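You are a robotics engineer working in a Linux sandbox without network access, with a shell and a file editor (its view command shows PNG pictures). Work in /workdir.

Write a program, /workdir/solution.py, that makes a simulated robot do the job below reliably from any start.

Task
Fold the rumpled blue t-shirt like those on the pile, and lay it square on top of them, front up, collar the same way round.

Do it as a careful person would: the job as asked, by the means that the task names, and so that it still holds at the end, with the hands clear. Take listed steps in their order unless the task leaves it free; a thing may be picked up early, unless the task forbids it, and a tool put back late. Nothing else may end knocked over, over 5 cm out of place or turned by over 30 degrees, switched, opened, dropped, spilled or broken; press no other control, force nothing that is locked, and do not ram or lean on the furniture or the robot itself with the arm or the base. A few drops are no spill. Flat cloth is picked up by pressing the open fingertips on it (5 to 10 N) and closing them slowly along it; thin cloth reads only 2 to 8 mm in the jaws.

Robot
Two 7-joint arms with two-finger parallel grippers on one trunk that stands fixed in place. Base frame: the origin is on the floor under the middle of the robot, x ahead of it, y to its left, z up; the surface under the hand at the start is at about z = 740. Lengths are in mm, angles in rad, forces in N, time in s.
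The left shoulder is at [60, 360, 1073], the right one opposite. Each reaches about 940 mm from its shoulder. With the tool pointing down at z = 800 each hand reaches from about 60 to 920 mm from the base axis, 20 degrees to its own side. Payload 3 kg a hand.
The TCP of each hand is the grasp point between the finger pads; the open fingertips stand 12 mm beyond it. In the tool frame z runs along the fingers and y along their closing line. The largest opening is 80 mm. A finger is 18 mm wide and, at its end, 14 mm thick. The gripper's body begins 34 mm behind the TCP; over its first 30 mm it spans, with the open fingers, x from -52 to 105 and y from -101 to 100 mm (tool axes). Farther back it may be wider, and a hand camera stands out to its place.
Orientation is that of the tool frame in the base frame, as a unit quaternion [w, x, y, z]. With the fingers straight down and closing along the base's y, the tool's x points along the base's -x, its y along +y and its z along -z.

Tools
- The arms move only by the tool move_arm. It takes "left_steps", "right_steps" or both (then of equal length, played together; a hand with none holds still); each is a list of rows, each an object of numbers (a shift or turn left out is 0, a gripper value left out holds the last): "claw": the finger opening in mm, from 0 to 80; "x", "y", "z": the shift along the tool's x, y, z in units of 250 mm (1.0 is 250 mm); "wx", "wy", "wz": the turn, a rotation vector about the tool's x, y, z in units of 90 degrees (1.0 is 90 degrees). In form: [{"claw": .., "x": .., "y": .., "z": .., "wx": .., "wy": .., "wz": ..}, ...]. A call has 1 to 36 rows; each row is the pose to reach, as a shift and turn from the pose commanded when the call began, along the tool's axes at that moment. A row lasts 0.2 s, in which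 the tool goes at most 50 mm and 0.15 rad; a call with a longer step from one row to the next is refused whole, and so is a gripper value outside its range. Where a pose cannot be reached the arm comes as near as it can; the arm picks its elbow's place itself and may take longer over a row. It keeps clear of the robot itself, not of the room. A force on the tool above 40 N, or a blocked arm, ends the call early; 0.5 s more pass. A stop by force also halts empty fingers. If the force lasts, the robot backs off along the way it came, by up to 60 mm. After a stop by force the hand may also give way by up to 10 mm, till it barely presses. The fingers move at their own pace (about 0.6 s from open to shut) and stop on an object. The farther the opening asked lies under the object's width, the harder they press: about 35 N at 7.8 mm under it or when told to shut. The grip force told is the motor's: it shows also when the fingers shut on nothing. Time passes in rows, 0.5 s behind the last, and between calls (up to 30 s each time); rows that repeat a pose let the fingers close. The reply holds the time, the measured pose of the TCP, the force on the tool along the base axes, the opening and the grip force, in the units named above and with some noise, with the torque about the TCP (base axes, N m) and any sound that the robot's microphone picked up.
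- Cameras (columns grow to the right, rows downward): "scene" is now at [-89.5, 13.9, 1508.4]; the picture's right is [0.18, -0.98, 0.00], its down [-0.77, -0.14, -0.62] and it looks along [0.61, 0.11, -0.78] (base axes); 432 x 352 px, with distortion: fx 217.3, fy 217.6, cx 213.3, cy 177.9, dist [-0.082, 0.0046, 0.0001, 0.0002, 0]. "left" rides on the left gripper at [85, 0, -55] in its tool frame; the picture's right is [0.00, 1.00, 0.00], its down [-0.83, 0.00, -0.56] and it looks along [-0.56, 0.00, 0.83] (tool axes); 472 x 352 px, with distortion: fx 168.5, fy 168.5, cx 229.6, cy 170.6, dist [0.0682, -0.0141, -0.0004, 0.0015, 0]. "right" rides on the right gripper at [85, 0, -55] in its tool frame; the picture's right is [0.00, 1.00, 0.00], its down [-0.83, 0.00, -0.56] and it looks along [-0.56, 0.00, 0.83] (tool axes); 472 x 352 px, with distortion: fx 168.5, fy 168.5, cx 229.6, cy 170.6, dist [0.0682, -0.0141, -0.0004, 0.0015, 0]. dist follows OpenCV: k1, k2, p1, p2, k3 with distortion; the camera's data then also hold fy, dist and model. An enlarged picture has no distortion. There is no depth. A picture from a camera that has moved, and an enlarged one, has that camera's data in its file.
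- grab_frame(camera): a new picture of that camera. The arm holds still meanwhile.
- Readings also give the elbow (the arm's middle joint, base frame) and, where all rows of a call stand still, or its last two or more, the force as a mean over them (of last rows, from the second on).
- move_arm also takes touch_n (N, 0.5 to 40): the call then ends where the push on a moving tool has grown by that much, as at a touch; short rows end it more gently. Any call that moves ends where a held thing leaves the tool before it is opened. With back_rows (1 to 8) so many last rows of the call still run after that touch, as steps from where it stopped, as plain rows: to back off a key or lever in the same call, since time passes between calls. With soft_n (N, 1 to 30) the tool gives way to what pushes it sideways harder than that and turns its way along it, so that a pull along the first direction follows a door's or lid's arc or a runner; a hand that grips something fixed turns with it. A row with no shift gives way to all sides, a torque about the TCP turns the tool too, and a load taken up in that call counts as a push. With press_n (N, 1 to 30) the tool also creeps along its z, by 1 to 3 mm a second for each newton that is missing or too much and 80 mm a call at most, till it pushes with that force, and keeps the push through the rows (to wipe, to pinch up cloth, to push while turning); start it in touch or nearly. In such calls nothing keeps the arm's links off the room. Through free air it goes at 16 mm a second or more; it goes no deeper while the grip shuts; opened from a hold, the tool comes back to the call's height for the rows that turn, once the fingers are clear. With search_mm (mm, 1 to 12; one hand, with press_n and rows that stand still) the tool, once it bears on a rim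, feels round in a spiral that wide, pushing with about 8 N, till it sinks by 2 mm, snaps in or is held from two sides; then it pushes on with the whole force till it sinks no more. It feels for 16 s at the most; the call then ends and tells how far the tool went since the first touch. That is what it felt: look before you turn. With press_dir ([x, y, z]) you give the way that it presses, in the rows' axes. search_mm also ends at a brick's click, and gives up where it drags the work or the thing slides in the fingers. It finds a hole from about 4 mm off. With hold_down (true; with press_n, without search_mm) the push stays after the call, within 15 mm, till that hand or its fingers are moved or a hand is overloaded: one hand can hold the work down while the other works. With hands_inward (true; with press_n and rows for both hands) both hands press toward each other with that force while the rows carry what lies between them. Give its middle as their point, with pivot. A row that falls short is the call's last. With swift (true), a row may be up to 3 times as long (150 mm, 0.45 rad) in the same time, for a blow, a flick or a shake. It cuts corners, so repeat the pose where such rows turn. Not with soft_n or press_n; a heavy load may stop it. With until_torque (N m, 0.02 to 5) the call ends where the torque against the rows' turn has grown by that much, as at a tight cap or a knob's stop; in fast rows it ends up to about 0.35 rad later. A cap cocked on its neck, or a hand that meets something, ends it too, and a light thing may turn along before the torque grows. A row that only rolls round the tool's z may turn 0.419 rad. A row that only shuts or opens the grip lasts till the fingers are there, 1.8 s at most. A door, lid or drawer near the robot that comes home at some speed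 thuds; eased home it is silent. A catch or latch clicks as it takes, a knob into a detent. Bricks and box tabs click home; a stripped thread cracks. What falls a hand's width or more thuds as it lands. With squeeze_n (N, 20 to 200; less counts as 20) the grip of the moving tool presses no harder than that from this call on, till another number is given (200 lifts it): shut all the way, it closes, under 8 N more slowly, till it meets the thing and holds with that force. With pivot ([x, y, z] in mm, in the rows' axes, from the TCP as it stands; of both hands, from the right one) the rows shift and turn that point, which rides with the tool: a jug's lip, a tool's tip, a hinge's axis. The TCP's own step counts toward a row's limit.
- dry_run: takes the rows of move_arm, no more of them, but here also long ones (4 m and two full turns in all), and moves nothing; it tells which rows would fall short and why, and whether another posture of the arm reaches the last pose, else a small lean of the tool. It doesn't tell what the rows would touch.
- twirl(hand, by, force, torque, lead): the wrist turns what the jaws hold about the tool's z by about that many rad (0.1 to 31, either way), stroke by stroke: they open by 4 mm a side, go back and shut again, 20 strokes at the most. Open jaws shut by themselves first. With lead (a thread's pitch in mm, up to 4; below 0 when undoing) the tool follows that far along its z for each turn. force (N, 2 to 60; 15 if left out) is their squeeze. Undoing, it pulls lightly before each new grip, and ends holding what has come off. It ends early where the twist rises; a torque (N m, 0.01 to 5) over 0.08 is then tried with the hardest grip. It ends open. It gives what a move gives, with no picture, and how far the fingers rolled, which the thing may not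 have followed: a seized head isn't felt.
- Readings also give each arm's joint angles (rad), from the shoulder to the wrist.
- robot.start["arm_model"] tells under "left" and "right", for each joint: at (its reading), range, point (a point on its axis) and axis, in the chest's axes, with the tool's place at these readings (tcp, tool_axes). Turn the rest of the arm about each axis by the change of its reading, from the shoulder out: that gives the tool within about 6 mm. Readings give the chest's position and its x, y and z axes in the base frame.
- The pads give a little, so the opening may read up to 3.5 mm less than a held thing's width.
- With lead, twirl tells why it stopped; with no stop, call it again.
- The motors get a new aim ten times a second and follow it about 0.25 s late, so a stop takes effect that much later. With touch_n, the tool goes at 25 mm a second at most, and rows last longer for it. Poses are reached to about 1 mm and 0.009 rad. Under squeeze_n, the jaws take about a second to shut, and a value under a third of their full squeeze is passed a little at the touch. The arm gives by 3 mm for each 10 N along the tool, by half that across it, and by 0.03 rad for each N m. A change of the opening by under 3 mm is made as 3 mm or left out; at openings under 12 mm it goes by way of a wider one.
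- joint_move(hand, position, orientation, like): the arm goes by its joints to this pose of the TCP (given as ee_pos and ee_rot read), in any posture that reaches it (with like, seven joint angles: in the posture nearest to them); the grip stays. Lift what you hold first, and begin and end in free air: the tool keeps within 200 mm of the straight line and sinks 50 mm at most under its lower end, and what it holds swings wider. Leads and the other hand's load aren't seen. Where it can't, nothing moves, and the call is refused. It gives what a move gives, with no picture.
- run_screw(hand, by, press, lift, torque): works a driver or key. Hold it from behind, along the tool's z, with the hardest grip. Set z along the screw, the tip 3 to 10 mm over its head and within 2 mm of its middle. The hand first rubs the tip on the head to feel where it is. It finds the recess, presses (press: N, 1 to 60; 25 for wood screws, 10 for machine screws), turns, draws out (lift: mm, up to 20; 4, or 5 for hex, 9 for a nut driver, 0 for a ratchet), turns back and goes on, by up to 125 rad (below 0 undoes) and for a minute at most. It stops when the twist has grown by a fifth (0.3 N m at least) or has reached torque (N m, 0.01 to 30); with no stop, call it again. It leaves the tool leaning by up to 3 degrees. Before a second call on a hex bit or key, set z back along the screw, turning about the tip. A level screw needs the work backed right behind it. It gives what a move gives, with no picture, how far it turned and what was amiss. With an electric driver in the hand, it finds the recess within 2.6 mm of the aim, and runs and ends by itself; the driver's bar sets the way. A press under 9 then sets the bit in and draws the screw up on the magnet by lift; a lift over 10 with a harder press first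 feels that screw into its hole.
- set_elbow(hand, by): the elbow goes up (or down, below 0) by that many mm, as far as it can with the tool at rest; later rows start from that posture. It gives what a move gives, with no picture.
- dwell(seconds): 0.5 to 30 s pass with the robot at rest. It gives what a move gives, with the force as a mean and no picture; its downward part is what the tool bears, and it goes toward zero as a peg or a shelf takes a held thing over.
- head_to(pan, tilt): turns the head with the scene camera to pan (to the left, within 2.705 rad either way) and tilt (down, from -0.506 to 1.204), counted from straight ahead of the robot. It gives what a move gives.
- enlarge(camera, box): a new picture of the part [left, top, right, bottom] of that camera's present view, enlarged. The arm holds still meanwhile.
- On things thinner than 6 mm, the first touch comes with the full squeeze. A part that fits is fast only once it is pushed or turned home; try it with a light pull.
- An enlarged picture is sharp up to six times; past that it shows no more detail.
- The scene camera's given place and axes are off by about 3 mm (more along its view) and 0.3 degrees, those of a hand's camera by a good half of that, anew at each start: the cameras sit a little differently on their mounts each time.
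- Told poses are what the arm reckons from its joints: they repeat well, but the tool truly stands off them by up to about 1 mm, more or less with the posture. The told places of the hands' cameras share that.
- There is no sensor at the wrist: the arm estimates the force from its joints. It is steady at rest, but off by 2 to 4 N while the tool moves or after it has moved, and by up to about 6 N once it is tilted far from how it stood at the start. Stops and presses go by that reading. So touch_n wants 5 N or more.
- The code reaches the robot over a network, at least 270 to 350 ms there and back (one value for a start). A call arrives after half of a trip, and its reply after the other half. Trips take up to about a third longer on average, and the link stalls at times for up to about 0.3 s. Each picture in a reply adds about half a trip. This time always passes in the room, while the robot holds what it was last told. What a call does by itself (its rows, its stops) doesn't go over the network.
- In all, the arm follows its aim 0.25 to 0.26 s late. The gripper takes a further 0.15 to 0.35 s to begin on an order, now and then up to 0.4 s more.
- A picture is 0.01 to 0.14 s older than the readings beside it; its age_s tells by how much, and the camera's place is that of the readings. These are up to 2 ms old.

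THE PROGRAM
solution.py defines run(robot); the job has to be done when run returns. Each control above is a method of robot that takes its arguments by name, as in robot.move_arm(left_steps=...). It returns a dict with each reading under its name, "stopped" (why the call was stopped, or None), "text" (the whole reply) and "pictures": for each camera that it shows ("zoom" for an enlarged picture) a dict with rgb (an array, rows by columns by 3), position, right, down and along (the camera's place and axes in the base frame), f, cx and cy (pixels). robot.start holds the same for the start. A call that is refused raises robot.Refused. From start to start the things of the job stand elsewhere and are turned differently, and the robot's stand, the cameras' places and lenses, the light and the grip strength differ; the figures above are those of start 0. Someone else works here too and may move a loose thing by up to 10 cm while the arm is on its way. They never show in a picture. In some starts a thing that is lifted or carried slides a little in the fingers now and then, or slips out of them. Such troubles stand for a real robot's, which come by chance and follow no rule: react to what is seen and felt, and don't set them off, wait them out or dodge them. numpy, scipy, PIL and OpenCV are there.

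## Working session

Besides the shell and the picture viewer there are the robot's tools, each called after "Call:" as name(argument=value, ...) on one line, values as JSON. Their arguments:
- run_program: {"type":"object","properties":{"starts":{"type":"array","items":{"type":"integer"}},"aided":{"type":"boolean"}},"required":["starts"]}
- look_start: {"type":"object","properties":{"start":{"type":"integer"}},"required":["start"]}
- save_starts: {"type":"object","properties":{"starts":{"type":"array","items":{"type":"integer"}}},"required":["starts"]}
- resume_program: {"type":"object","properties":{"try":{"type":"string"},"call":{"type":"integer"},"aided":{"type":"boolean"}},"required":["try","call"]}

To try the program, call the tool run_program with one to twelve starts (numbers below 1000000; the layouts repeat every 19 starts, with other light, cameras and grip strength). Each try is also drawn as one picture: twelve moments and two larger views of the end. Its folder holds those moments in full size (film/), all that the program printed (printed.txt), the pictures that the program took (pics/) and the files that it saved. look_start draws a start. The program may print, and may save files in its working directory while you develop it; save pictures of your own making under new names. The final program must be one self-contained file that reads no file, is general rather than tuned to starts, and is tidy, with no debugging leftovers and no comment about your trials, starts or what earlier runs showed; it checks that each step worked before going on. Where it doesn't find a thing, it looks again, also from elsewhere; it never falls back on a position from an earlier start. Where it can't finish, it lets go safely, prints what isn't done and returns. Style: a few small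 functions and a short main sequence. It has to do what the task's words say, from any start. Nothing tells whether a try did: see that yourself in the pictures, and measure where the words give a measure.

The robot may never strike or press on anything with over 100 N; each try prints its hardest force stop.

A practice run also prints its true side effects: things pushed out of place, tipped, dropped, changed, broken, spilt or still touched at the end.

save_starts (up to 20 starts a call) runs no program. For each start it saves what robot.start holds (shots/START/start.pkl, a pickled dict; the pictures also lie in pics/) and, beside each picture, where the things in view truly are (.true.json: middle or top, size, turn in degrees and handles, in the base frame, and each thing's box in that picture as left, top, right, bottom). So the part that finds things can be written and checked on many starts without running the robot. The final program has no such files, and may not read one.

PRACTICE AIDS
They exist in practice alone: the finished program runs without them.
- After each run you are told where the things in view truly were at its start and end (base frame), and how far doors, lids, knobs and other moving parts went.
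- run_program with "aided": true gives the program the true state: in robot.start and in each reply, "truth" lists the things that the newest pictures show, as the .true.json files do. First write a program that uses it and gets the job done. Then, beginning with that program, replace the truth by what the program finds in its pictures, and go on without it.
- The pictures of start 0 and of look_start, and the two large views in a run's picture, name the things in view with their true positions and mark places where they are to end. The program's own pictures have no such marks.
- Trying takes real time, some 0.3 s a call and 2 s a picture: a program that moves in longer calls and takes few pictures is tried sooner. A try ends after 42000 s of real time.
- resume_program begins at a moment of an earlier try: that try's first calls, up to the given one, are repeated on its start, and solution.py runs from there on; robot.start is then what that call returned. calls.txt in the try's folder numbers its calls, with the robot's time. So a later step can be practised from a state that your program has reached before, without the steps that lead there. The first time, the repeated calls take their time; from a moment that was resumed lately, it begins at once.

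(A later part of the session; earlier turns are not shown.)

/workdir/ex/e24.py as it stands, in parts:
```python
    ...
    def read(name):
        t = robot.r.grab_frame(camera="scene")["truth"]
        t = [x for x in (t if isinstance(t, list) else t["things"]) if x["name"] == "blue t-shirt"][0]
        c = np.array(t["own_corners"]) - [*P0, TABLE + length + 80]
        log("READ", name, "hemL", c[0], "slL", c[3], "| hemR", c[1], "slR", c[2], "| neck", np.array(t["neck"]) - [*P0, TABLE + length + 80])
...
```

View /workdir/tmp/sheet.png

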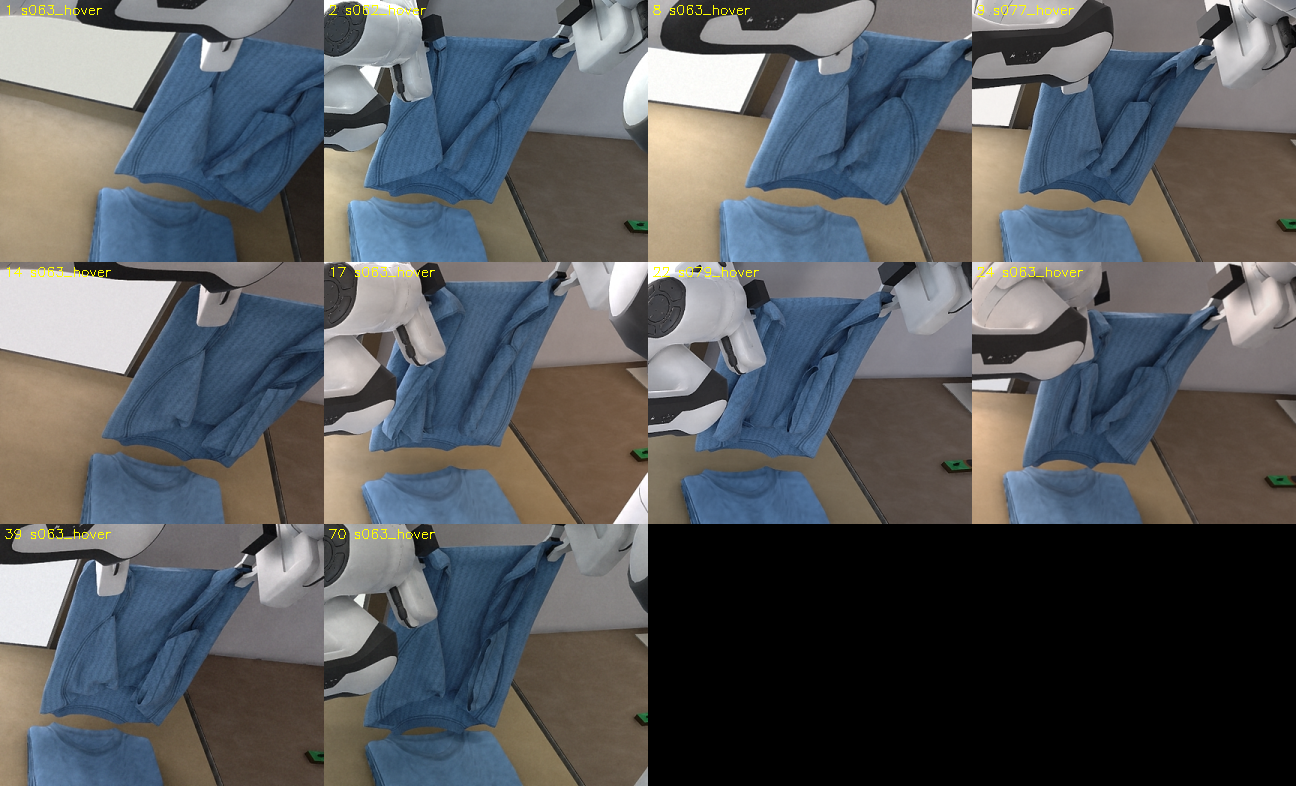

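```bash
cd /workdir; wc -l main.py var.py dev.py fin.py mk.sh; cat var.py; cat fin.py; cat mk.sh; sed -n 1,330p main.py
```

```text
  565 main.py
    6 var.py
   70 dev.py
    6 fin.py
    2 mk.sh
  649 total

V = {}
def variant(robot):
    no = start_no(robot)
    V["far"] = 188 if no in (39, 24, 9, 22) else 179
    log("variant", V)
import re
out=[]
for l in open('/workdir/main.py').read().split('\n'):
    if l.rstrip().endswith('#D'): continue
    out.append(l.replace('#R ',''))
open('/workdir/solution.py','w').write('\n'.join(out))
#!/bin/bash
cd /workdir; cat main.py var.py $1 dev.py > solution.py; python3 -m py_compile solution.py
"""Folds the rumpled t-shirt like those on the pile and lays it on top of them.

The shirt is shaken out by its hem and laid on its front. The hem and then the two sides are
folded onto its back, and the packet is turned over onto the pile. Lengths in mm, angles in degrees.
"""
from contextlib import suppress
from functools import partial

import cv2
import numpy as np
from scipy import ndimage
from scipy.spatial.transform import Rotation

HANDS = ("left", "right")
SIDE = {"left": 1, "right": -1}
SHOULDER = {"left": np.array([60.0, 360.0, 1073.0]), "right": np.array([60.0, -360.0, 1073.0])}
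EASY_POSTURE = [0.25, -0.1, 0.05, 2.0, 0.0, 1.5, 0.3]
DOWN = np.diag([-1.0, 1.0, -1.0])
TABLE = 740.0
PILE = 39.0  # height of the pile over the table
TILT = {"left": -16.0, "right": -10.0}  # keeps the two grippers apart while they hold the packet
ROWS = 36
CELL = 2.0
GRID = np.stack(np.meshgrid(np.arange(150, 1150, CELL), np.arange(-800, 800, CELL), indexing="ij"), -1)


class Failed(Exception):
    """A step did not work."""


class Missed(Failed):
    """A step did not work, but can be tried again."""


def require(condition, otherwise, error=Failed):
    if not condition:
        raise error(otherwise)


def first_along(p, direction, good, otherwise):
    """The first good point within 60 mm on the way from p."""
    found = next(filter(good, (p + d * unit(direction) for d in range(0, 61, 2))), None)
    require(found is not None, otherwise)
    return found


def unit(v):
    return np.asarray(v, float) / np.linalg.norm(v)


def left_of(v):
    return np.array([-v[1], v[0]])


def heading(v):
    return np.degrees(np.arctan2(v[1], v[0]))


def at(p, height):
    return np.array([p[0], p[1], TABLE + height])


# ---------------------------------------------------------------- poses

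def tool(yaw, pitch=0.0, roll=0.0):
    """Fingers down and turned by yaw, then swung toward the tool's own x by pitch and its y by roll."""
    swing = Rotation.from_rotvec(np.stack([-np.asarray(roll), pitch, 0 * pitch], -1), degrees=True)
    return Rotation.from_euler("z", yaw, degrees=True).as_matrix() @ DOWN @ swing.as_matrix()


def strain(hand, p, rot):
    """How far the wrist would lie outside its range of distances from the shoulder."""
    d = p - 207 * rot[..., 2] - SHOULDER[hand]
    along = (d * rot[..., 2]).sum(-1)
    span = np.hypot(np.sqrt((d * d).sum(-1) - along ** 2) - 88, along)
    return np.maximum(0, np.maximum(span - 700, 250 - span))


def pose(hand, p, yaw, pitches=(-70, 70), rolls=(-70, 70), liked=(0, 0)):
    """The pose with the fingertips at p that is within reach and leans most nearly as liked."""
    a, b = np.meshgrid(np.arange(pitches[0], pitches[1] + 1, 2.0), np.arange(rolls[0], rolls[1] + 1, 2.0))
    a, b = a.ravel(), b.ravel()
    rots = tool(yaw, a, b)
    places = p - 12 * rots[..., 2]
    best = np.argmin(strain(hand, places, rots) + 0.1 * np.hypot(a - liked[0], b - liked[1]))
    return places[best], rots[best]


def spot(hand, p, height, yaw, pitches=(-24, 40)):
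    """The pose whose two fingertips are level and that high over p."""
    place, rot = pose(hand, at(p, height), yaw, pitches, (0, 0))
    return place + [0, 0, 9 * abs(rot[2, 0])], rot


def ducked(hand, p, height, yaw):
    """A spot for a hand that reaches under the other arm: the higher it goes, the more it leans."""
    lean = np.clip(0.2 * (height - 25), 0, 22)
    return spot(hand, p, height, yaw, (-24 - lean, -20 - lean))


def view_pose(p, height=460):
    """The pose that puts a hand's camera over p."""
    rot = tool(0, 15.0, 0.0)
    return at(p, height) - rot @ [85, 0, -55], rot


def eased(track):
    """The track averaged over a second, about one swing of the hanging packet, which it then leaves still."""
    padded = track[:1] * 4 + track + track[-1:] * 4
    parts = [zip(*padded[i:i + 5]) for i in range(len(track) + 4)]
    return [(np.mean(places, 0), Rotation.from_matrix(np.array(rots)).mean().as_matrix()) for places, rots in parts]


class Arms:
    """The two arms, moved by poses (place, axes) in the base frame."""

    def __init__(self, robot):
        self.robot, self.state = robot, robot.start

    def now(self, hand):
        w, x, y, z = self.state[hand + "_ee_rot"]
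        return np.array(self.state[hand + "_ee_pos"]), Rotation.from_quat([x, y, z, w]).as_matrix()

    def rows(self, hand, track, claws):
        p0, r0 = self.now(hand)
        rows = []
        for (p, rot), claw in zip(track, claws):
            step = [*(r0.T @ (p - p0) / 250), *(Rotation.from_matrix(r0.T @ rot).as_rotvec() / (np.pi / 2))]
            rows.append(dict(zip(("x", "y", "z", "wx", "wy", "wz"), map(float, step))))
            if claw is not None:
                rows[-1]["claw"] = float(claw)
        return rows

    def play(self, tracks, claws=(None,) * ROWS, **options):
        """One call: each hand follows its track, a pose for each row."""
        self.state = self.robot.move_arm(**{h + "_steps": self.rows(h, t, claws) for h, t in tracks.items()}, **options)
        miss = max(np.linalg.norm(self.now(h)[0] - t[-1][0]) for h, t in tracks.items())
        require(miss < 25, self.state["stopped"] or "a hand fell %.0f mm short of its place" % miss)

    def go(self, *stations, claw=None, step=45.0, rest=0, ease=False):
        """Take the hands through the stations, each a pose for every hand that is to move."""
        tracks = {h: [self.now(h)] for h in stations[0]}
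        for station in stations:
            legs = {h: (*tracks[h][-1], p, Rotation.from_matrix(tracks[h][-1][1].T @ rot).as_rotvec())
                    for h, (p, rot) in station.items()}
            n = 1 + int(max(max(np.linalg.norm(p - p0) / step, np.linalg.norm(w) / 0.135) for p0, _, p, w in legs.values()))
            for h, (p0, r0, p, w) in legs.items():
                tracks[h] += [(p0 + (p - p0) * k, r0 @ Rotation.from_rotvec(w * k).as_matrix()) for k in np.arange(1, n + 1) / n]
        tracks = {h: (eased(t) if ease else t)[1:] + t[-1:] * rest for h, t in tracks.items()}
        for i in range(0, max(map(len, tracks.values())), ROWS):
            self.play({h: t[i:i + ROWS] for h, t in tracks.items()}, [claw] * ROWS)

    def shifted(self, hands, by):
        return {h: (self.now(h)[0] + by, self.now(h)[1]) for h in hands}

    def claw(self, hands, openings, **options):
        self.play({h: [self.now(h)] * len(openings) for h in hands}, openings, **options)

    def holds(self, hand, least=1.2):
        return least <= self.state[hand + "_opening"] < 15

    def check_hold(self, error, least=1.2):
        for h in HANDS:
            require(self.holds(h, least), "the %s hand does not hold the cloth" % h, error)

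    def relax(self, hand):
        """Untwist the arm where that is possible, with the hand where it is."""
        if np.abs(np.subtract(self.state[hand + "_joint angles"], EASY_POSTURE))[[0, 2, 4]].max() > 0.6:
            with suppress(self.robot.Refused):
                self.state = self.robot.joint_move(hand=hand, position=list(self.state[hand + "_ee_pos"]),
                                                   orientation=list(self.state[hand + "_ee_rot"]), like=EASY_POSTURE)

    def picture(self, camera):
        return self.robot.grab_frame(camera=camera)["pictures"][camera]


# ---------------------------------------------------------------- pictures

def project(pic, points):
    d = points - pic["position"]
    depth = np.maximum(d @ pic["along"], 1.0)
    x, y = d @ pic["right"] / depth, d @ pic["down"] / depth
    k1, k2, p1, p2, k3 = pic.get("dist", np.zeros(5))
    r2 = np.minimum(x * x + y * y, 4.0)
    bend = 1 + k1 * r2 + k2 * r2 ** 2 + k3 * r2 ** 3
    x, y = x * bend + 2 * p1 * x * y + p2 * (r2 + 2 * x * x), y * bend + p1 * (r2 + 2 * y * y) + 2 * p2 * x * y
    return pic["f"] * x + pic["cx"], pic.get("fy", pic["f"]) * y + pic["cy"]


def from_above(pic, height):
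    """The picture redrawn on GRID for things that high over the table; black where it shows nothing."""
    u, v = project(pic, np.dstack([GRID, np.full(GRID.shape[:2], TABLE + height)]))
    return cv2.remap(pic["rgb"], u.astype(np.float32), v.astype(np.float32), cv2.INTER_LINEAR)


def blue_and_wood(view):
    """Masks of the blue cloth and of the wooden top, by a split of the colours that follows the light."""
    rgb = cv2.GaussianBlur(view.astype(np.float32), (0, 0), 0.8)
    tint = (rgb[..., 2] - rgb[..., 0]) / (rgb[..., 2] + rgb[..., 0] + 20)
    lit = tint[rgb.sum(-1) > 150]
    blue, wood = np.percentile(lit, 97), np.percentile(lit, 10)
    share = (tint - wood) / (blue - wood)
    core = ndimage.binary_opening(share > np.where(rgb[..., 2] > 240, 0.5, 0.75), iterations=3)
    return ndimage.binary_dilation(core, iterations=4, mask=share > 0.5), share < 0.25


def patches(mask, least=15000):
    """The connected parts of a mask, each as an array of points, the largest first."""
    labels, _ = ndimage.label(ndimage.binary_fill_holes(mask))
    sizes = np.bincount(labels.ravel())[1:] * CELL ** 2
    return [GRID[labels == i + 1] for i in np.argsort(-sizes) if sizes[i] >= least]


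def patch_at(mask, p):
    """The patch nearest to p, or None."""
    return min(patches(mask), key=lambda points: np.linalg.norm(points - p, axis=1).min(), default=None)


def tip(points, direction):
    """The point of a patch that lies farthest in this direction."""
    reach = points @ unit(direction)
    return points[reach > reach.max() - 3].mean(0)


class Box:
    """The rectangle round a patch; its axis v points away from the robot and u to the left."""

    def __init__(self, points):
        corners = cv2.boxPoints(cv2.minAreaRect(points.astype(np.float32))).astype(float)
        self.v = unit(max((corners[i] - corners[i - 1] for i in range(4)), key=lambda e: unit(e)[0]))
        self.u, self.middle = left_of(self.v), corners.mean(0)
        self.length, self.width = np.ptp(points @ self.v), np.ptp(points @ self.u)

    def covers(self, points, margin):
        d = points - self.middle
        return (abs(d @ self.v) < self.length / 2 + margin) & (abs(d @ self.u) < self.width / 2 + margin)


def far_edge(points):
    """Ends and outward normal of the straight edge of a patch that lies away from the robot."""
    v = np.array([1.0, 0.0])
    for _ in range(2):
        along, across = points @ v, points @ left_of(v)
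        lo, hi = np.percentile(across[along > along.max() - 60], [0.5, 99.5])
        places = np.linspace(lo + 25, hi - 25, 15)
        slope, offset = np.polyfit(places, [along[abs(across - a) < 4].max(initial=along.min()) for a in places], 1)
        ends = {h: a * left_of(v) + (offset + slope * a) * v for h, a in (("left", hi), ("right", lo))}
        v = -left_of(unit(ends["left"] - ends["right"]))
    return ends, v


def collar(points, v):
    """The middle between the two tips of the collar, at the end of the patch opposite to v."""
    return np.mean([tip(points, -v + 0.12 * s * left_of(v)) for s in (1, -1)], axis=0)


class Scene:
    """What was last seen: the shirt's patch, the pile's box and the x of the table's near edge."""

    def __init__(self, arms):
        self.arms, self.shirt, self.centre, self.pile, self.edge = arms, None, None, None, None

    def overview(self):
        """Find everything with the scene camera; the head is turned other ways until both things show."""
        self.arms.go({h: view_pose(np.array([500, SIDE[h] * 250])) for h in HANDS})
        for turn in (None, (0, 0.9), (-0.4, 0.9), (0.4, 0.9), (0, 0.65)):
            if turn:
                self.arms.state = self.arms.robot.head_to(pan=turn[0], tilt=turn[1])
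            blue, wood = blue_and_wood(from_above(self.arms.picture("scene"), 10))
            found, tops = patches(blue), patches(ndimage.binary_opening(wood, iterations=4))
            boxes = [box for box in map(Box, found[1:]) if 300 < box.length < 460 and 230 < box.width < 370]
            if boxes and tops:
                self.shirt, self.pile, top = found[0], boxes[0], tops[0]
                self.centre = np.array([self.shirt[:, 0].min() + 150, self.shirt[:, 1].mean()])
                self.edge = np.median([top[top[:, 1] == y, 0].min() for y in np.unique(top[:, 1]) if abs(y - self.centre[1]) < 200])
                log("overview", turn, self.centre, self.pile.middle, self.pile.length, self.pile.width, self.edge)  #D
                return
        raise Failed("the shirt and the pile are not both to be seen")

    def survey(self):
        """See the shirt closely, each half with the hand above it; follow it if it lies elsewhere."""
        for height in (460, 460, 520):
            self.arms.go({h: view_pose(self.centre + [0, SIDE[h] * 200], height) for h in HANDS}, rest=1)
            for h in HANDS:
                self.arms.relax(h)
            views = [from_above(self.arms.picture(h), 10) for h in HANDS]
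            mask = np.where(GRID[..., 1] > self.centre[1], *[blue_and_wood(view)[0] for view in views])
            self.view = np.where((GRID[..., 1] > self.centre[1])[..., None], *views); self.mask = mask  #D
            self.shirt = patch_at(mask & ~self.pile.covers(GRID, 8), self.centre)
            if self.shirt is not None:
                centre = np.array([self.shirt[:, 0].min() + 160, self.shirt[:, 1].mean()])
                if (abs(centre - self.centre) < (45, 90)).all():
                    return
                log("RECENTRE", self.centre, centre)  #D
                self.centre = centre
        raise Failed("the shirt is not to be found on the table")

    def look_at_pile(self, height):
        """The box round the pile and what lies on it, seen from straight above."""
        for aside in ([-20, 0], [-60, 60]):
            self.arms.go({"right": view_pose(self.pile.middle + aside)}, rest=1)
            view = from_above(self.arms.picture("right"), height)  #D
            draw("pile", view, blue_and_wood(view)[0])  #D
            found = patch_at(blue_and_wood(view)[0], self.pile.middle)  #D
            #R found = patch_at(blue_and_wood(from_above(self.arms.picture("right"), height))[0], self.pile.middle)
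            if found is not None:
                return Box(found)
        raise Failed("the pile is not to be seen")

    def check_unmoved(self, places):
        """With the hands over their places, see that the shirt still lies there as surveyed."""
        known = np.zeros(GRID.shape[:2], bool)
        known[tuple(np.round((self.shirt - GRID[0, 0]) / CELL).astype(int).T)] = True
        inside, outside = ndimage.binary_erosion(known, iterations=8), ~ndimage.binary_dilation(known, iterations=10)
        for h, p in places.items():
            blue, wood = blue_and_wood(from_above(self.arms.picture(h), 8))
            near = (np.linalg.norm(GRID - p, axis=-1) < 90) & ~self.pile.covers(GRID, 30)
            log("wrong", h, (near & inside & wood).sum() * 4, (near & outside & blue).sum() * 4)  #D
            require((near & (inside & wood | outside & blue)).sum() * CELL ** 2 < 900, "the shirt has moved", Missed)


# ---------------------------------------------------------------- handling cloth

def lift_off(arms):
    """Ease the fingertips straight up off the table."""
    for _ in range(3):
        arms.play({h: [arms.shifted([h], [0, 0, z])[h] for z in (1, 3, 6, 12)] for h in HANDS})
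        if not arms.state["stopped"]:
            return
```

```bash
cd /workdir; sed -n 330,570p main.py; cat dev.py
```

```text
def pinch(arms, scene, grips, opening, thick):
    """Press the open fingertips on the cloth and shut them; grips holds (place, yaw, kind of pose) by hand."""
    above = [{h: kind(h, p, z, yaw) for h, (p, yaw, kind) in grips.items()} for z in (110, 50, thick + 3)]
    arms.go(above[0], claw=opening, rest=1)
    scene.check_unmoved({h: grip[0] for h, grip in grips.items()})
    arms.go(*above[1:], step=25)
    arms.claw(HANDS, [opening] * 9 + [0, 0], press_n=8.5)
    if arms.state["stopped"]:
        arms.claw(HANDS, [0] * 3)
    lift_off(arms)
    arms.check_hold(Missed)


def clamp(arms, scene, pins, v):
    """Take all layers of an edge: one finger pins the cloth, the other comes along the table against v."""
    def closing(height, opening, pitch):
        station = {}
        for h in HANDS:
            roll = min(np.degrees(np.arcsin(8 / (opening + 14))), 18)
            rot = tool(heading(v) - SIDE[h] * 90, pitch[h], -SIDE[h] * roll)
            station[h] = at(pins[h], height) + SIDE[h] * opening / 2 * rot[:, 1] - 12 * rot[:, 2], rot
        return station

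    pitch = {h: min(np.arange(TILT[h], -19, -2), key=lambda a: strain(h, *closing(8, 8, dict.fromkeys(HANDS, a))[h])) for h in HANDS}
    arms.go(closing(120, 62, pitch), claw=62, rest=1)
    scene.check_unmoved(pins)
    arms.go(closing(55, 62, pitch), closing(13, 62, pitch), step=25)
    openings = [62] * 5 + [56, 50, 44, 37, 31, 25, 19, 12, 6, 0, 0, 0]
    arms.play({h: [closing(13, max(o, 8), pitch)[h] for o in openings] for h in HANDS}, openings, press_n=9)
    if max(arms.state[h + "_opening"] for h in HANDS) > 12:
        arms.claw(HANDS, [0] * 3)
    lift_off(arms)
    arms.check_hold(Missed, 5.5)


def wipe_off(arms, stations):
    """Open a little, wipe the held edge flat and rise; shutting the fingers then tells if cloth came along."""
    for opening in (24, 44, 64):
        arms.claw(HANDS, [opening] * 2)
        arms.go(*stations[1:-1], step=12)
        arms.go(stations[-1])
        arms.claw(HANDS, [0])
        if not any(map(arms.holds, HANDS)):
            return
        log("MISSED hooked")  #D
        arms.go(stations[0], step=25)
    raise Failed("the cloth clings to the fingers")


def let_go(arms, scene):
    """Open the fingers, draw them out of the cloth, raise each hand on its own side and look at the shirt."""
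    arms.claw(HANDS, [35] * 2)
    arms.go({h: (arms.now(h)[0] - 60 * arms.now(h)[1][:, 2], arms.now(h)[1]) for h in HANDS}, step=30)
    arms.go({h: pose(h, at((arms.now(h)[0][0], scene.centre[1] + SIDE[h] * 200), 200), 0) for h in HANDS})
    scene.survey()


# ---------------------------------------------------------------- the steps

def spread_and_fold_hem(arms, scene, extra):
    """Hang the shirt by its hem, lay it out on its front with the collar near, and fold the hem back."""
    edge, pile = scene.edge, scene.pile
    corners = {h: tip(scene.shirt, (-1, SIDE[h])) for h in HANDS}
    draw("start", scene.view, scene.mask, corners.values())  #D
    u = unit(corners["left"] - corners["right"])
    v, hem = -left_of(u), (corners["left"] + corners["right"]) / 2
    log("hem", np.linalg.norm(corners["left"] - corners["right"]), heading(v))  #D
    pinch(arms, scene, {h: (corners[h] + (11 + extra) * unit(v - SIDE[h] * u), heading(v) + SIDE[h] * 45, spot) for h in HANDS}, 40, 3)
    lane = max(pile.middle[1] + pile.width / 2 + 330, 70)

    def held(x, z, y=lane):
        return {h: pose(h, at((x, y + SIDE[h] * 225), z), SIDE[h] * 45, (-60, 60), (-60, 60)) for h in HANDS}

    arms.go(arms.shifted(HANDS, [20, 0, 40]))
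    arms.check_hold(Missed)
    arms.go(held(hem[0] + 150, 290, (hem[1] + lane) / 2), held(hem[0] + 120, 680), held(edge - 25, 680), rest=2)
    scene.centre = np.array([edge + 200, lane])
    arms.check_hold(Failed)
    arms.go(held(edge - 15, 548), held(edge + 285, 408), held(edge + 530, 250))
    arms.check_hold(Failed)
    laid = blue_and_wood(from_above(arms.picture("scene"), 3))[0] & (GRID[..., 0] > edge - 10) & (abs(GRID[..., 1] - lane) < 120)
    laid = patch_at(laid, (edge + 120, lane))
    require(laid is not None, "the collar is not to be seen on the table")
    neck = laid[:, 0].min()
    log("edge", edge, "neck", neck - edge, "lane", lane)  #D
    arms.go(held(edge + 420, 258), held(neck + 250, 168), held(neck + 132, 48), held(neck + 116, 13), step=35)
    scene.centre = np.array([neck + 170, lane])
    let_go(arms, scene)
    ends, v = far_edge(scene.shirt)
    require(abs(np.ptp(scene.shirt @ v) - pile.length) < 50 and np.linalg.norm(ends["left"] - ends["right"]) > 1.3 * pile.width,
            "the shirt does not lie flat with its hem folded")


def fold_side(arms, scene, extra, side):
    """Fold one side and its sleeve onto the shirt's back."""
    shirt = scene.shirt
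    ends, v = far_edge(shirt)
    s, other = SIDE[side], HANDS[side == "left"]
    out = s * left_of(v)
    line = collar(shirt, v) + 141 * out
    log(side, "length", np.ptp(shirt @ v), "v", heading(v), "neck", collar(shirt, v), "ends", np.array([(ends[h] - collar(shirt, v)) @ left_of(v) for h in HANDS]), "out", np.array([((shirt - collar(shirt, v)) @ left_of(v) * k).max() for k in (1, -1)]))  #D
    sleeve = tip(shirt, out - 0.3 * v)

    def free(p):
        return not scene.pile.covers(p, 38) and strain(other, *ducked(other, p, 3, heading(v) + s * 50)) < 12

    cuff = first_along(sleeve - (14 + extra) * unit(out - 0.7 * v), -out - 0.4 * v, free, "the sleeve is out of reach")
    grips = {side: (ends[side] - (10 + extra) * out - 18 * v, 0, spot), other: (cuff, s * 50, ducked)}
    log("cuff", np.linalg.norm(cuff - sleeve))  #D
    draw("side", scene.view, scene.mask, [g[0] for g in grips.values()] + [sleeve], [(line - 400 * v, line + 400 * v)])  #D

    def swung(angle):
        station = {}
        for h, (p, yaw, kind) in grips.items():
            radius, part = (p - line) @ out, angle / np.pi
            place = p - out * (radius - (radius - (35 if h == side else 16) * part) * np.cos(angle)) - 3 * part * v
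            station[h] = kind(h, place, 3 + min(0.8 * radius, 120) * np.sin(angle) + 18 * part, heading(v) + yaw * np.cos(angle))
        return station

    aside = spot(other, np.array([sleeve[0], line[1] - s * 200]), 200, heading(v) + s * 50, (-24, -20))
    arms.go({side: spot(side, grips[side][0], 150, heading(v)), other: aside})
    pinch(arms, scene, {h: (p, heading(v) + yaw, kind) for h, (p, yaw, kind) in grips.items()}, 42, 6)
    if V.get("miss") and not extra: raise Missed("test")  #D
    arms.go(*map(swung, np.linspace(0, np.pi, 9)[1:]))
    arms.check_hold(Failed)
    let_go(arms, scene)
    require(((scene.shirt - line) @ out).max() < 45, "the %s side still sticks out" % side)


def stack(arms, scene, extra):
    """Lift the packet by its folded end, set its collar on the pile and lay it down toward the robot."""
    shirt = scene.shirt
    ends, v = far_edge(shirt)
    draw("package", scene.view, scene.mask, ends.values()); b = Box(shirt); log("package", b.length, b.width, np.linalg.norm(ends["left"] - ends["right"]), "edges", [[round(s * (s * (shirt - collar(shirt, v)) @ left_of(v))[abs((shirt - collar(shirt, v)) @ v - a) < 4].max()) for a in (70, 130, 200, 270, 330)] for s in (1, -1)])  #D
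    scene.pile = scene.look_at_pile(28)
    log("pile", scene.pile.middle, heading(scene.pile.v), scene.pile.length, scene.pile.width)  #D
    pins = {h: ends[h] - SIDE[h] * 31 * left_of(v) - (40 + extra) * v for h in HANDS}
    grip, half = (pins["left"] + pins["right"]) / 2, np.linalg.norm(pins["left"] - pins["right"]) / 2 + 3
    length = (grip - collar(shirt, v)) @ v
    skew = (collar(shirt, v) - grip) @ left_of(v)  #D

    def held(p, z, v, lean=0, rolls=(-70, 70)):
        return {h: pose(h, at(p + SIDE[h] * half * left_of(v), z), heading(v) - SIDE[h] * 90, (-70, TILT[h]), rolls, (TILT[h], SIDE[h] * lean)) for h in HANDS}

    pile, hang = scene.pile, PILE + length + 20
    far, near = pile.middle + V["far"] * pile.v - 2 * pile.u, pile.middle - 134 * pile.v + 2 * pile.u
    far = first_along(far, SHOULDER["left"][:2] - far, lambda p: strain("left", *held(p, hang, pile.v)["left"]) < 16, "the pile is out of reach")
    clamp(arms, scene, pins, v)
    lift = held(grip - 15 * v, 70, v, -20), held(grip - 110 * v, 250, v, -10), held(np.array([520, grip[1] - 40]), length + 90, v)
    v = pile.v
    log("length", length, "skew", skew, "far", far - pile.middle)  #D
    arms.go(*lift, held(far - 70 * v, hang + 40, v, 10), held(far, hang + 12, v, 20), step=42, rest=1, ease=True)
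    arms.check_hold(Failed)
    snap(arms, "hover", far[0] - 100, far[0] + 60, far[1] - 200, far[1] + 200, 400)  #D
    path = [(far + (near - far) * x / 300, hang - (hang - PILE - 22) * z / 330) for x, z in ((15, 17), (57, 57), (150, 150), (215, 222), (262, 295), (280, 326), (300, 330))]
    arms.go(*[held(p, z, v, 20) for p, z in path[:3]], *[held(p, z, v, 0, (0, 0)) for p, z in path[3:]], step=25)
    arms.check_hold(Failed)
    wipe_off(arms, [held(near - x * v, PILE + z, v, 0, (0, 0)) for x, z in ((0, 22), (6, 21), (50, 21), (50, 75))])
    arms.go(held(near + 50 * v, PILE + 150, v), held(near + 130 * v, 340, v), claw=50)
    arms.go({"left": view_pose(np.array([450, 250])), "right": view_pose(pile.middle)})
    require(overhang(pile, scene.look_at_pile(45)) < 60, "the shirt did not come to lie on the pile")


def overhang(pile, whole):
    """How far the outline of the pile with the shirt on it passes that of the pile before."""
    d = whole.middle - pile.middle
    log("done", d, whole.length, whole.width)  #D
    return max(abs(d @ pile.v) + (whole.length - pile.length) / 2, abs(d @ pile.u) + (whole.width - pile.width) / 2)


def pat_smooth(arms, scene, extra):
    """Pat down the wave at the folded end and the bulges over the sleeves, then nudge the sides flush."""
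    pile = scene.pile
    folded_end = [(-118, 0), (-118, 88), (-118, -88), (-160, -88), (-160, 88)]
    for a, b in folded_end + [(a, 82) for a in range(-70, 120, 45)] + [(a, -82) for a in range(110, -80, -45)]:
        over, close, down = [{"right": spot("right", pile.middle + a * pile.v + b * pile.u, PILE + z, heading(pile.v))} for z in (57, 20, 12)]
        arms.go(over, over, close, down, down, over, claw=33, step=48)
    for s in (1, -1):
        def beside(a, gap, height=1):
            place = pile.middle + a * pile.v + s * (pile.width / 2 + 9 + gap) * pile.u
            return {"right": spot("right", place, PILE + height, heading(pile.v) + 90, (8 * s, 40))}

        arms.go(beside(-120 * s, 45, 110), claw=26)
        arms.go(*[beside(a * s, gap) for a in (-120, -40, 40, 120) for gap in (45, 20, 0, 0, 45)], beside(120 * s, 45, 110))
    over = overhang(pile, scene.look_at_pile(45))
    snap(arms, "done", pile.middle[0] - 220, pile.middle[0] + 220, pile.middle[1] - 180, pile.middle[1] + 180, 60)  #D
    relief(arms, pile, "relief_b")  #D
    require(over < 30, "the shirt stands %.0f mm over the pile's edge" % over)


def attempt(step, arms, scene):
    """Do a step; after a miss it looks anew and takes a little more cloth."""
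    for extra in (0, 4, 8):
        try:
            return step(arms, scene, extra)
        except Missed as miss:
            log("MISSED", miss)  #D
            reason = miss
            let_go(arms, scene)
    raise reason


def give_up(arms, scene):
    """Set down on the table whatever is held, then open and raise the hands."""
    holding = [h for h in HANDS if arms.holds(h)]
    with suppress(Failed, arms.robot.Refused):
        if holding and min(arms.now(h)[0][2] for h in holding) > TABLE + 100:
            for height in (450, 40):
                arms.go({h: pose(h, at(scene.centre + [100, SIDE[h] * 160], height), 0) for h in HANDS})
    with suppress(Failed, arms.robot.Refused):
        arms.claw(HANDS, [35] * 2)
        arms.go({h: (arms.now(h)[0] + [0, 0, max(TABLE + 200 - arms.now(h)[0][2], 0)], arms.now(h)[1]) for h in HANDS})


def run(robot):
    arms = Arms(robot)
    scene = Scene(arms)
    variant(robot)  #D
    to_do = [("lay the shirt out and fold its hem", spread_and_fold_hem),
             ("fold its left side", partial(fold_side, side="left")),
             ("fold its right side", partial(fold_side, side="right")),
             ("lay it on the pile", stack),
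             ("make it smooth and square", pat_smooth)]
    try:
        scene.overview()
        scene.survey()
        while to_do:
            attempt(to_do[0][1], arms, scene)
            to_do.pop(0)
        print("The shirt lies folded on the pile.")
    except (Failed, robot.Refused) as reason:
        log(_tb.format_exc())  #D
        give_up(arms, scene)
        print("Not done: %s. Stopped because %s." % ("; ".join(name for name, _ in to_do), reason))


# ---------------------------------------------------------------- dev hooks
import time as _time, pickle as _pickle, traceback as _tb
_T0 = _time.time(); _N = [0]
def log(*a):
    with open("log.txt", "a") as f:
        print(*[np.round(x, 1).tolist() if isinstance(x, (np.ndarray, float, np.floating)) else x for x in a], file=f)

class Spy:
    def __init__(s, r): s.r = r; s.start = r.start; s.Refused = r.Refused; s.clock = r.start.get("clock", 0)
    def __getattr__(s, name):
        def call(**kw):
            out = getattr(s.r, name)(**kw); _N[0] += 1
            if "left_ee_pos" in out:
                s.clock = out["clock"]
                extra = out["text"].split("head pan, tilt")[-1].split("\n", 1)[1:] 
                log(f"#{_N[0]} {name} t={out['clock']:.1f}/{_time.time()-_T0:.0f}", *[f"{h[0]}{np.round(out[h+'_ee_pos']).astype(int).tolist()} F{out[h+'_wrist_force'][2]} o{out[h+'_opening']} q{np.round(out[h+'_joint angles'],1).tolist()}".replace(", ",",") for h in HANDS], *[e.replace("\n", " | ")[:300] for e in extra])
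            if out.get("pictures") and out.get("truth"):
                t = out["truth"]; t = t if isinstance(t, list) else t["things"]
                for x in t:
                    if x["name"] == "blue t-shirt":
                        d = str({k: v for k, v in x.items() if k not in ("name", "box")}).replace(".0", "").replace("'", "")
                        if d != s.__dict__.get("d"): log("   truth", d)
                        s.__dict__["d"] = d
            return out
        return call

def snap(arms, name, x0=230, x1=900, y0=-250, y1=500, h1=0):
    if not hasattr(arms, "scene0"): arms.scene0 = arms.picture("scene")
    u, v = project(arms.scene0, np.array([[x, y, z] for x in (x0, x1) for y in (y0, y1) for z in (TABLE, TABLE + h1)], float))
    p = arms.robot.enlarge(camera="scene", box=[int(max(u.min(), 0)), int(max(v.min(), 0)), int(min(u.max(), 432)), int(min(v.max(), 352))])["pictures"]["zoom"]
    _N[0] += 0
    cv2.imwrite(f"s{_N[0]:03d}_{name}.png", p["rgb"][..., ::-1].copy())
    return p

def draw(name, view, mask=None, marks=(), lines=()):
    o = view.copy()
    if mask is not None:
        cs, _ = cv2.findContours(mask.astype(np.uint8), cv2.RETR_LIST, cv2.CHAIN_APPROX_NONE); cv2.drawContours(o, cs, -1, (255, 0, 0), 1)
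    px = lambda p: (int(round((p[1] - GRID[0, 0, 1]) / CELL)), int(round((p[0] - GRID[0, 0, 0]) / CELL)))
    for p in marks: cv2.circle(o, px(p), 2, (255, 255, 0), -1)
    for a, b in lines: cv2.line(o, px(a), px(b), (0, 255, 0), 1)
    cv2.imwrite(f"v{_N[0]:03d}_{name}.png", np.ascontiguousarray(o[::-1, ::-1, ::-1]))

def zoom(arms, name, box=(130, 150, 330, 300)):
    ims = [arms.robot.enlarge(camera=h, box=list(box))["pictures"]["zoom"]["rgb"][..., ::-1] for h in HANDS]
    cv2.imwrite(f"z{_N[0]:03d}_{name}.png", np.hstack(ims))

def relief(arms, pile, name="relief"):
    """Pictures for an offline height map."""
    pics = []
    for dx, dy in ((-30, 110), (60, 0), (-30, -110), (-110, 0)):
        arms.go({"right": view_pose(pile.middle + [dx, dy], 480)}, rest=1)
        p, r = arms.now("right")
        cam = dict(position=p + r @ [85, 0, -55], right=r[:, 1], down=r @ [-0.83, 0, -0.56], along=r @ [-0.56, 0, 0.83], f=168.5, cx=232, cy=174)
        u, v = project(cam, np.array([[*(pile.middle + [a, b]), 800] for a in (-235, 235) for b in (-190, 190)]))
        pics.append(arms.robot.r.enlarge(camera="right", box=[int(max(u.min(), 0)), int(max(v.min(), 0)), int(min(u.max(), 472)), int(min(v.max(), 352))])["pictures"]["zoom"])
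    _pickle.dump((pile.middle, [dict(p) for p in pics]), open(name + ".pkl", "wb"))

def start_no(robot):
    return STARTS.get((round(float(robot.start["pictures"]["scene"]["f"]), 1), round(robot.start["left_ee_pos"][0])), -1)

_run = run
def run(robot):
    try:
        _run(Spy(robot))
    except Exception as e:
        log(_tb.format_exc()); print("EXC", repr(e)[:200])
STARTS = {(228.1, 511): 3, (229.0, 455): 39, (253.9, 463): 8, (205.6, 610): 5, (208.2, 528): 17, (212.1, 609): 62, (245.9, 485): 79, (248.3, 556): 77, (224.4, 513): 9, (254.7, 544): 89, (220.1, 611): 2, (215.9, 670): 70, (227.5, 613): 81, (229.5, 515): 11, (231.9, 628): 13, (237.3, 487): 6, (237.6, 457): 14, (219.1, 474): 19, (254.5, 641): 60, (225.4, 558): 24, (218.6, 542): 51, (217.7, 602): 41, (248.8, 595): 7, (217.3, 499): 0, (250.2, 495): 22, (240.7, 593): 20, (209.0, 462): 10, (228.7, 501): 18, (246.5, 512): 15, (215.3, 566): 43, (206.5, 601): 32, (247.5, 453): 58, (209.5, 639): 12, (250.2, 593): 16, (234.6, 554): 4, (243.0, 429): 1}
```

```bash
cd /workdir; python3 - <<'E'
import re
s=open('runs/030_start0/solution.py').read()
i=s.index('def stack'); j=s.index('def ',i+10)
print(s[i:j+1500])
E
ls runs | tail -40; cat sum.py | head -60
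```

```text
def stack(arms, scene, extra):
    """Lift the packet by its folded end, set its collar on the pile and lay it down toward the robot."""
    shirt = scene.shirt
    ends, v = far_edge(shirt)
    draw("package", scene.view, scene.mask, ends.values()); b = Box(shirt); log("package", b.length, b.width, np.linalg.norm(ends["left"] - ends["right"]), "edges", [[round(s * (s * (shirt - collar(shirt, v)) @ left_of(v))[abs((shirt - collar(shirt, v)) @ v - a) < 4].max()) for a in (70, 130, 200, 270, 330)] for s in (1, -1)])  #D
    scene.pile = scene.look_at_pile(28)
    log("pile", scene.pile.middle, heading(scene.pile.v), scene.pile.length, scene.pile.width)  #D
    pins = {h: ends[h] - SIDE[h] * 42 * left_of(v) - (40 + extra) * v for h in HANDS}
    grip, half = (pins["left"] + pins["right"]) / 2, np.linalg.norm(pins["left"] - pins["right"]) / 2 + 3
    length = (grip - collar(shirt, v)) @ v
    skew = (collar(shirt, v) - grip) @ left_of(v)  #D

    def held(p, z, v, lean=0, rolls=(-70, 70)):
        return {h: pose(h, at(p + SIDE[h] * half * left_of(v), z), heading(v) - SIDE[h] * 90, (-70, TILT[h]), rolls, (TILT[h], SIDE[h] * lean)) for h in HANDS}

    pile, hang = scene.pile, PILE + length + 20
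    far, near = pile.middle + 169 * pile.v + pile.u, pile.middle - 133 * pile.v + 3 * pile.u
    far = first_along(far, SHOULDER["left"][:2] - far, lambda p: strain("left", *held(p, hang, pile.v)["left"]) < 16, "the pile is out of reach")
    clamp(arms, scene, pins, v)
    lift = held(grip - 15 * v, 70, v, -20), held(grip - 110 * v, 250, v, -10), held(np.array([520, grip[1] - 40]), length + 90, v)
    v = pile.v
    log("length", length, "skew", skew, "far", far - pile.middle)  #D
    arms.go(*lift, rest=1); arms.picture("scene")  #D
    arms.go(held(far - 70 * v, hang + 40, v, 10))  #D
    #R arms.go(*lift, held(far - 70 * v, hang + 40, v, 10))
    arms.go(held(far, hang + 12, v, 20), step=25, rest=2)
    arms.check_hold(Failed)
    arms.picture("scene"); arms.picture("left"); arms.picture("right"); snap(arms, "hover", far[0] - 100, far[0] + 60, far[1] - 200, far[1] + 200, 400)  #D
    path = [(far + (near - far) * x / 300, hang - (hang - PILE - 22) * z / 330) for x, z in ((15, 17), (57, 57), (150, 150), (215, 222), (262, 295), (280, 326), (300, 330))]
    arms.go(*[held(p, z, v, 20) for p, z in path[:3]], *[held(p, z, v, 0, (0, 0)) for p, z in path[3:]], step=25)
    arms.check_hold(Failed)
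    arms.claw(HANDS, [24] * 2)
   
029_start22
029_start24
029_start39
029_start41
029_start43
029_start58
029_start60
029_start62
029_start77
029_start79
029_start81
030_start0
030_start1
030_start10
030_start12
030_start13
030_start14
030_start15
030_start2
030_start32
030_start43
030_start6
030_start62
031_start1
031_start14
031_start17
031_start2
031_start20
031_start22
031_start24
031_start39
031_start51
031_start70
031_start8
031_start9
032_start51
033_start0
034_start0
035_start20
036_start20
import sys,glob,re,os
for r in sorted(glob.glob(f'/workdir/runs/{sys.argv[1]}*'),key=lambda r:int(r.split('start')[1])):
    L=open(r+'/log.txt').read().split('\n'); out=[r.split('start')[1]+':']; on=False; necks=[]
    for i,l in enumerate(L):
        l=l.replace('np.float64','')
        if l.startswith('variant'): out.append(re.sub(r"[{}' ]","",l[8:]))
        if l.startswith('package'): out.append('P '+re.sub(r'\.\d','',l[8:]).replace(', ',','))
        if l.startswith('length'):
            on=True; out.append('o'+'/'.join(re.findall(r' o([\d.]+)',[x for x in L[:i] if x.startswith('#')][-1]))); out.append(l[l.index('skew'):].replace(', ',','))
        if on and 'truth' in l and 'neck' in l:
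            n=re.search(r'neck: (\[[^]]*\])',l).group(1).replace(' ','')
            if n not in necks: necks.append(n)
            last=l
        if l.startswith(('MISSED','REFUSED')) or 'stopped' in l or 'Failed:' in l: out.append('!!'+(l[l.index('stopped'):] if 'stopped' in l else l)[:90])
        if l.startswith('done'): out.append(l)
    if necks: out.append('\n     necks '+''.join(necks)+' sleeves '+''.join(re.findall(r'\[[^][]*\]',last[last.index('own_c'):])[2:4]).replace(' ','')+' '+re.search(r'top_z: \d+',last).group(0))
    print(*out)
```

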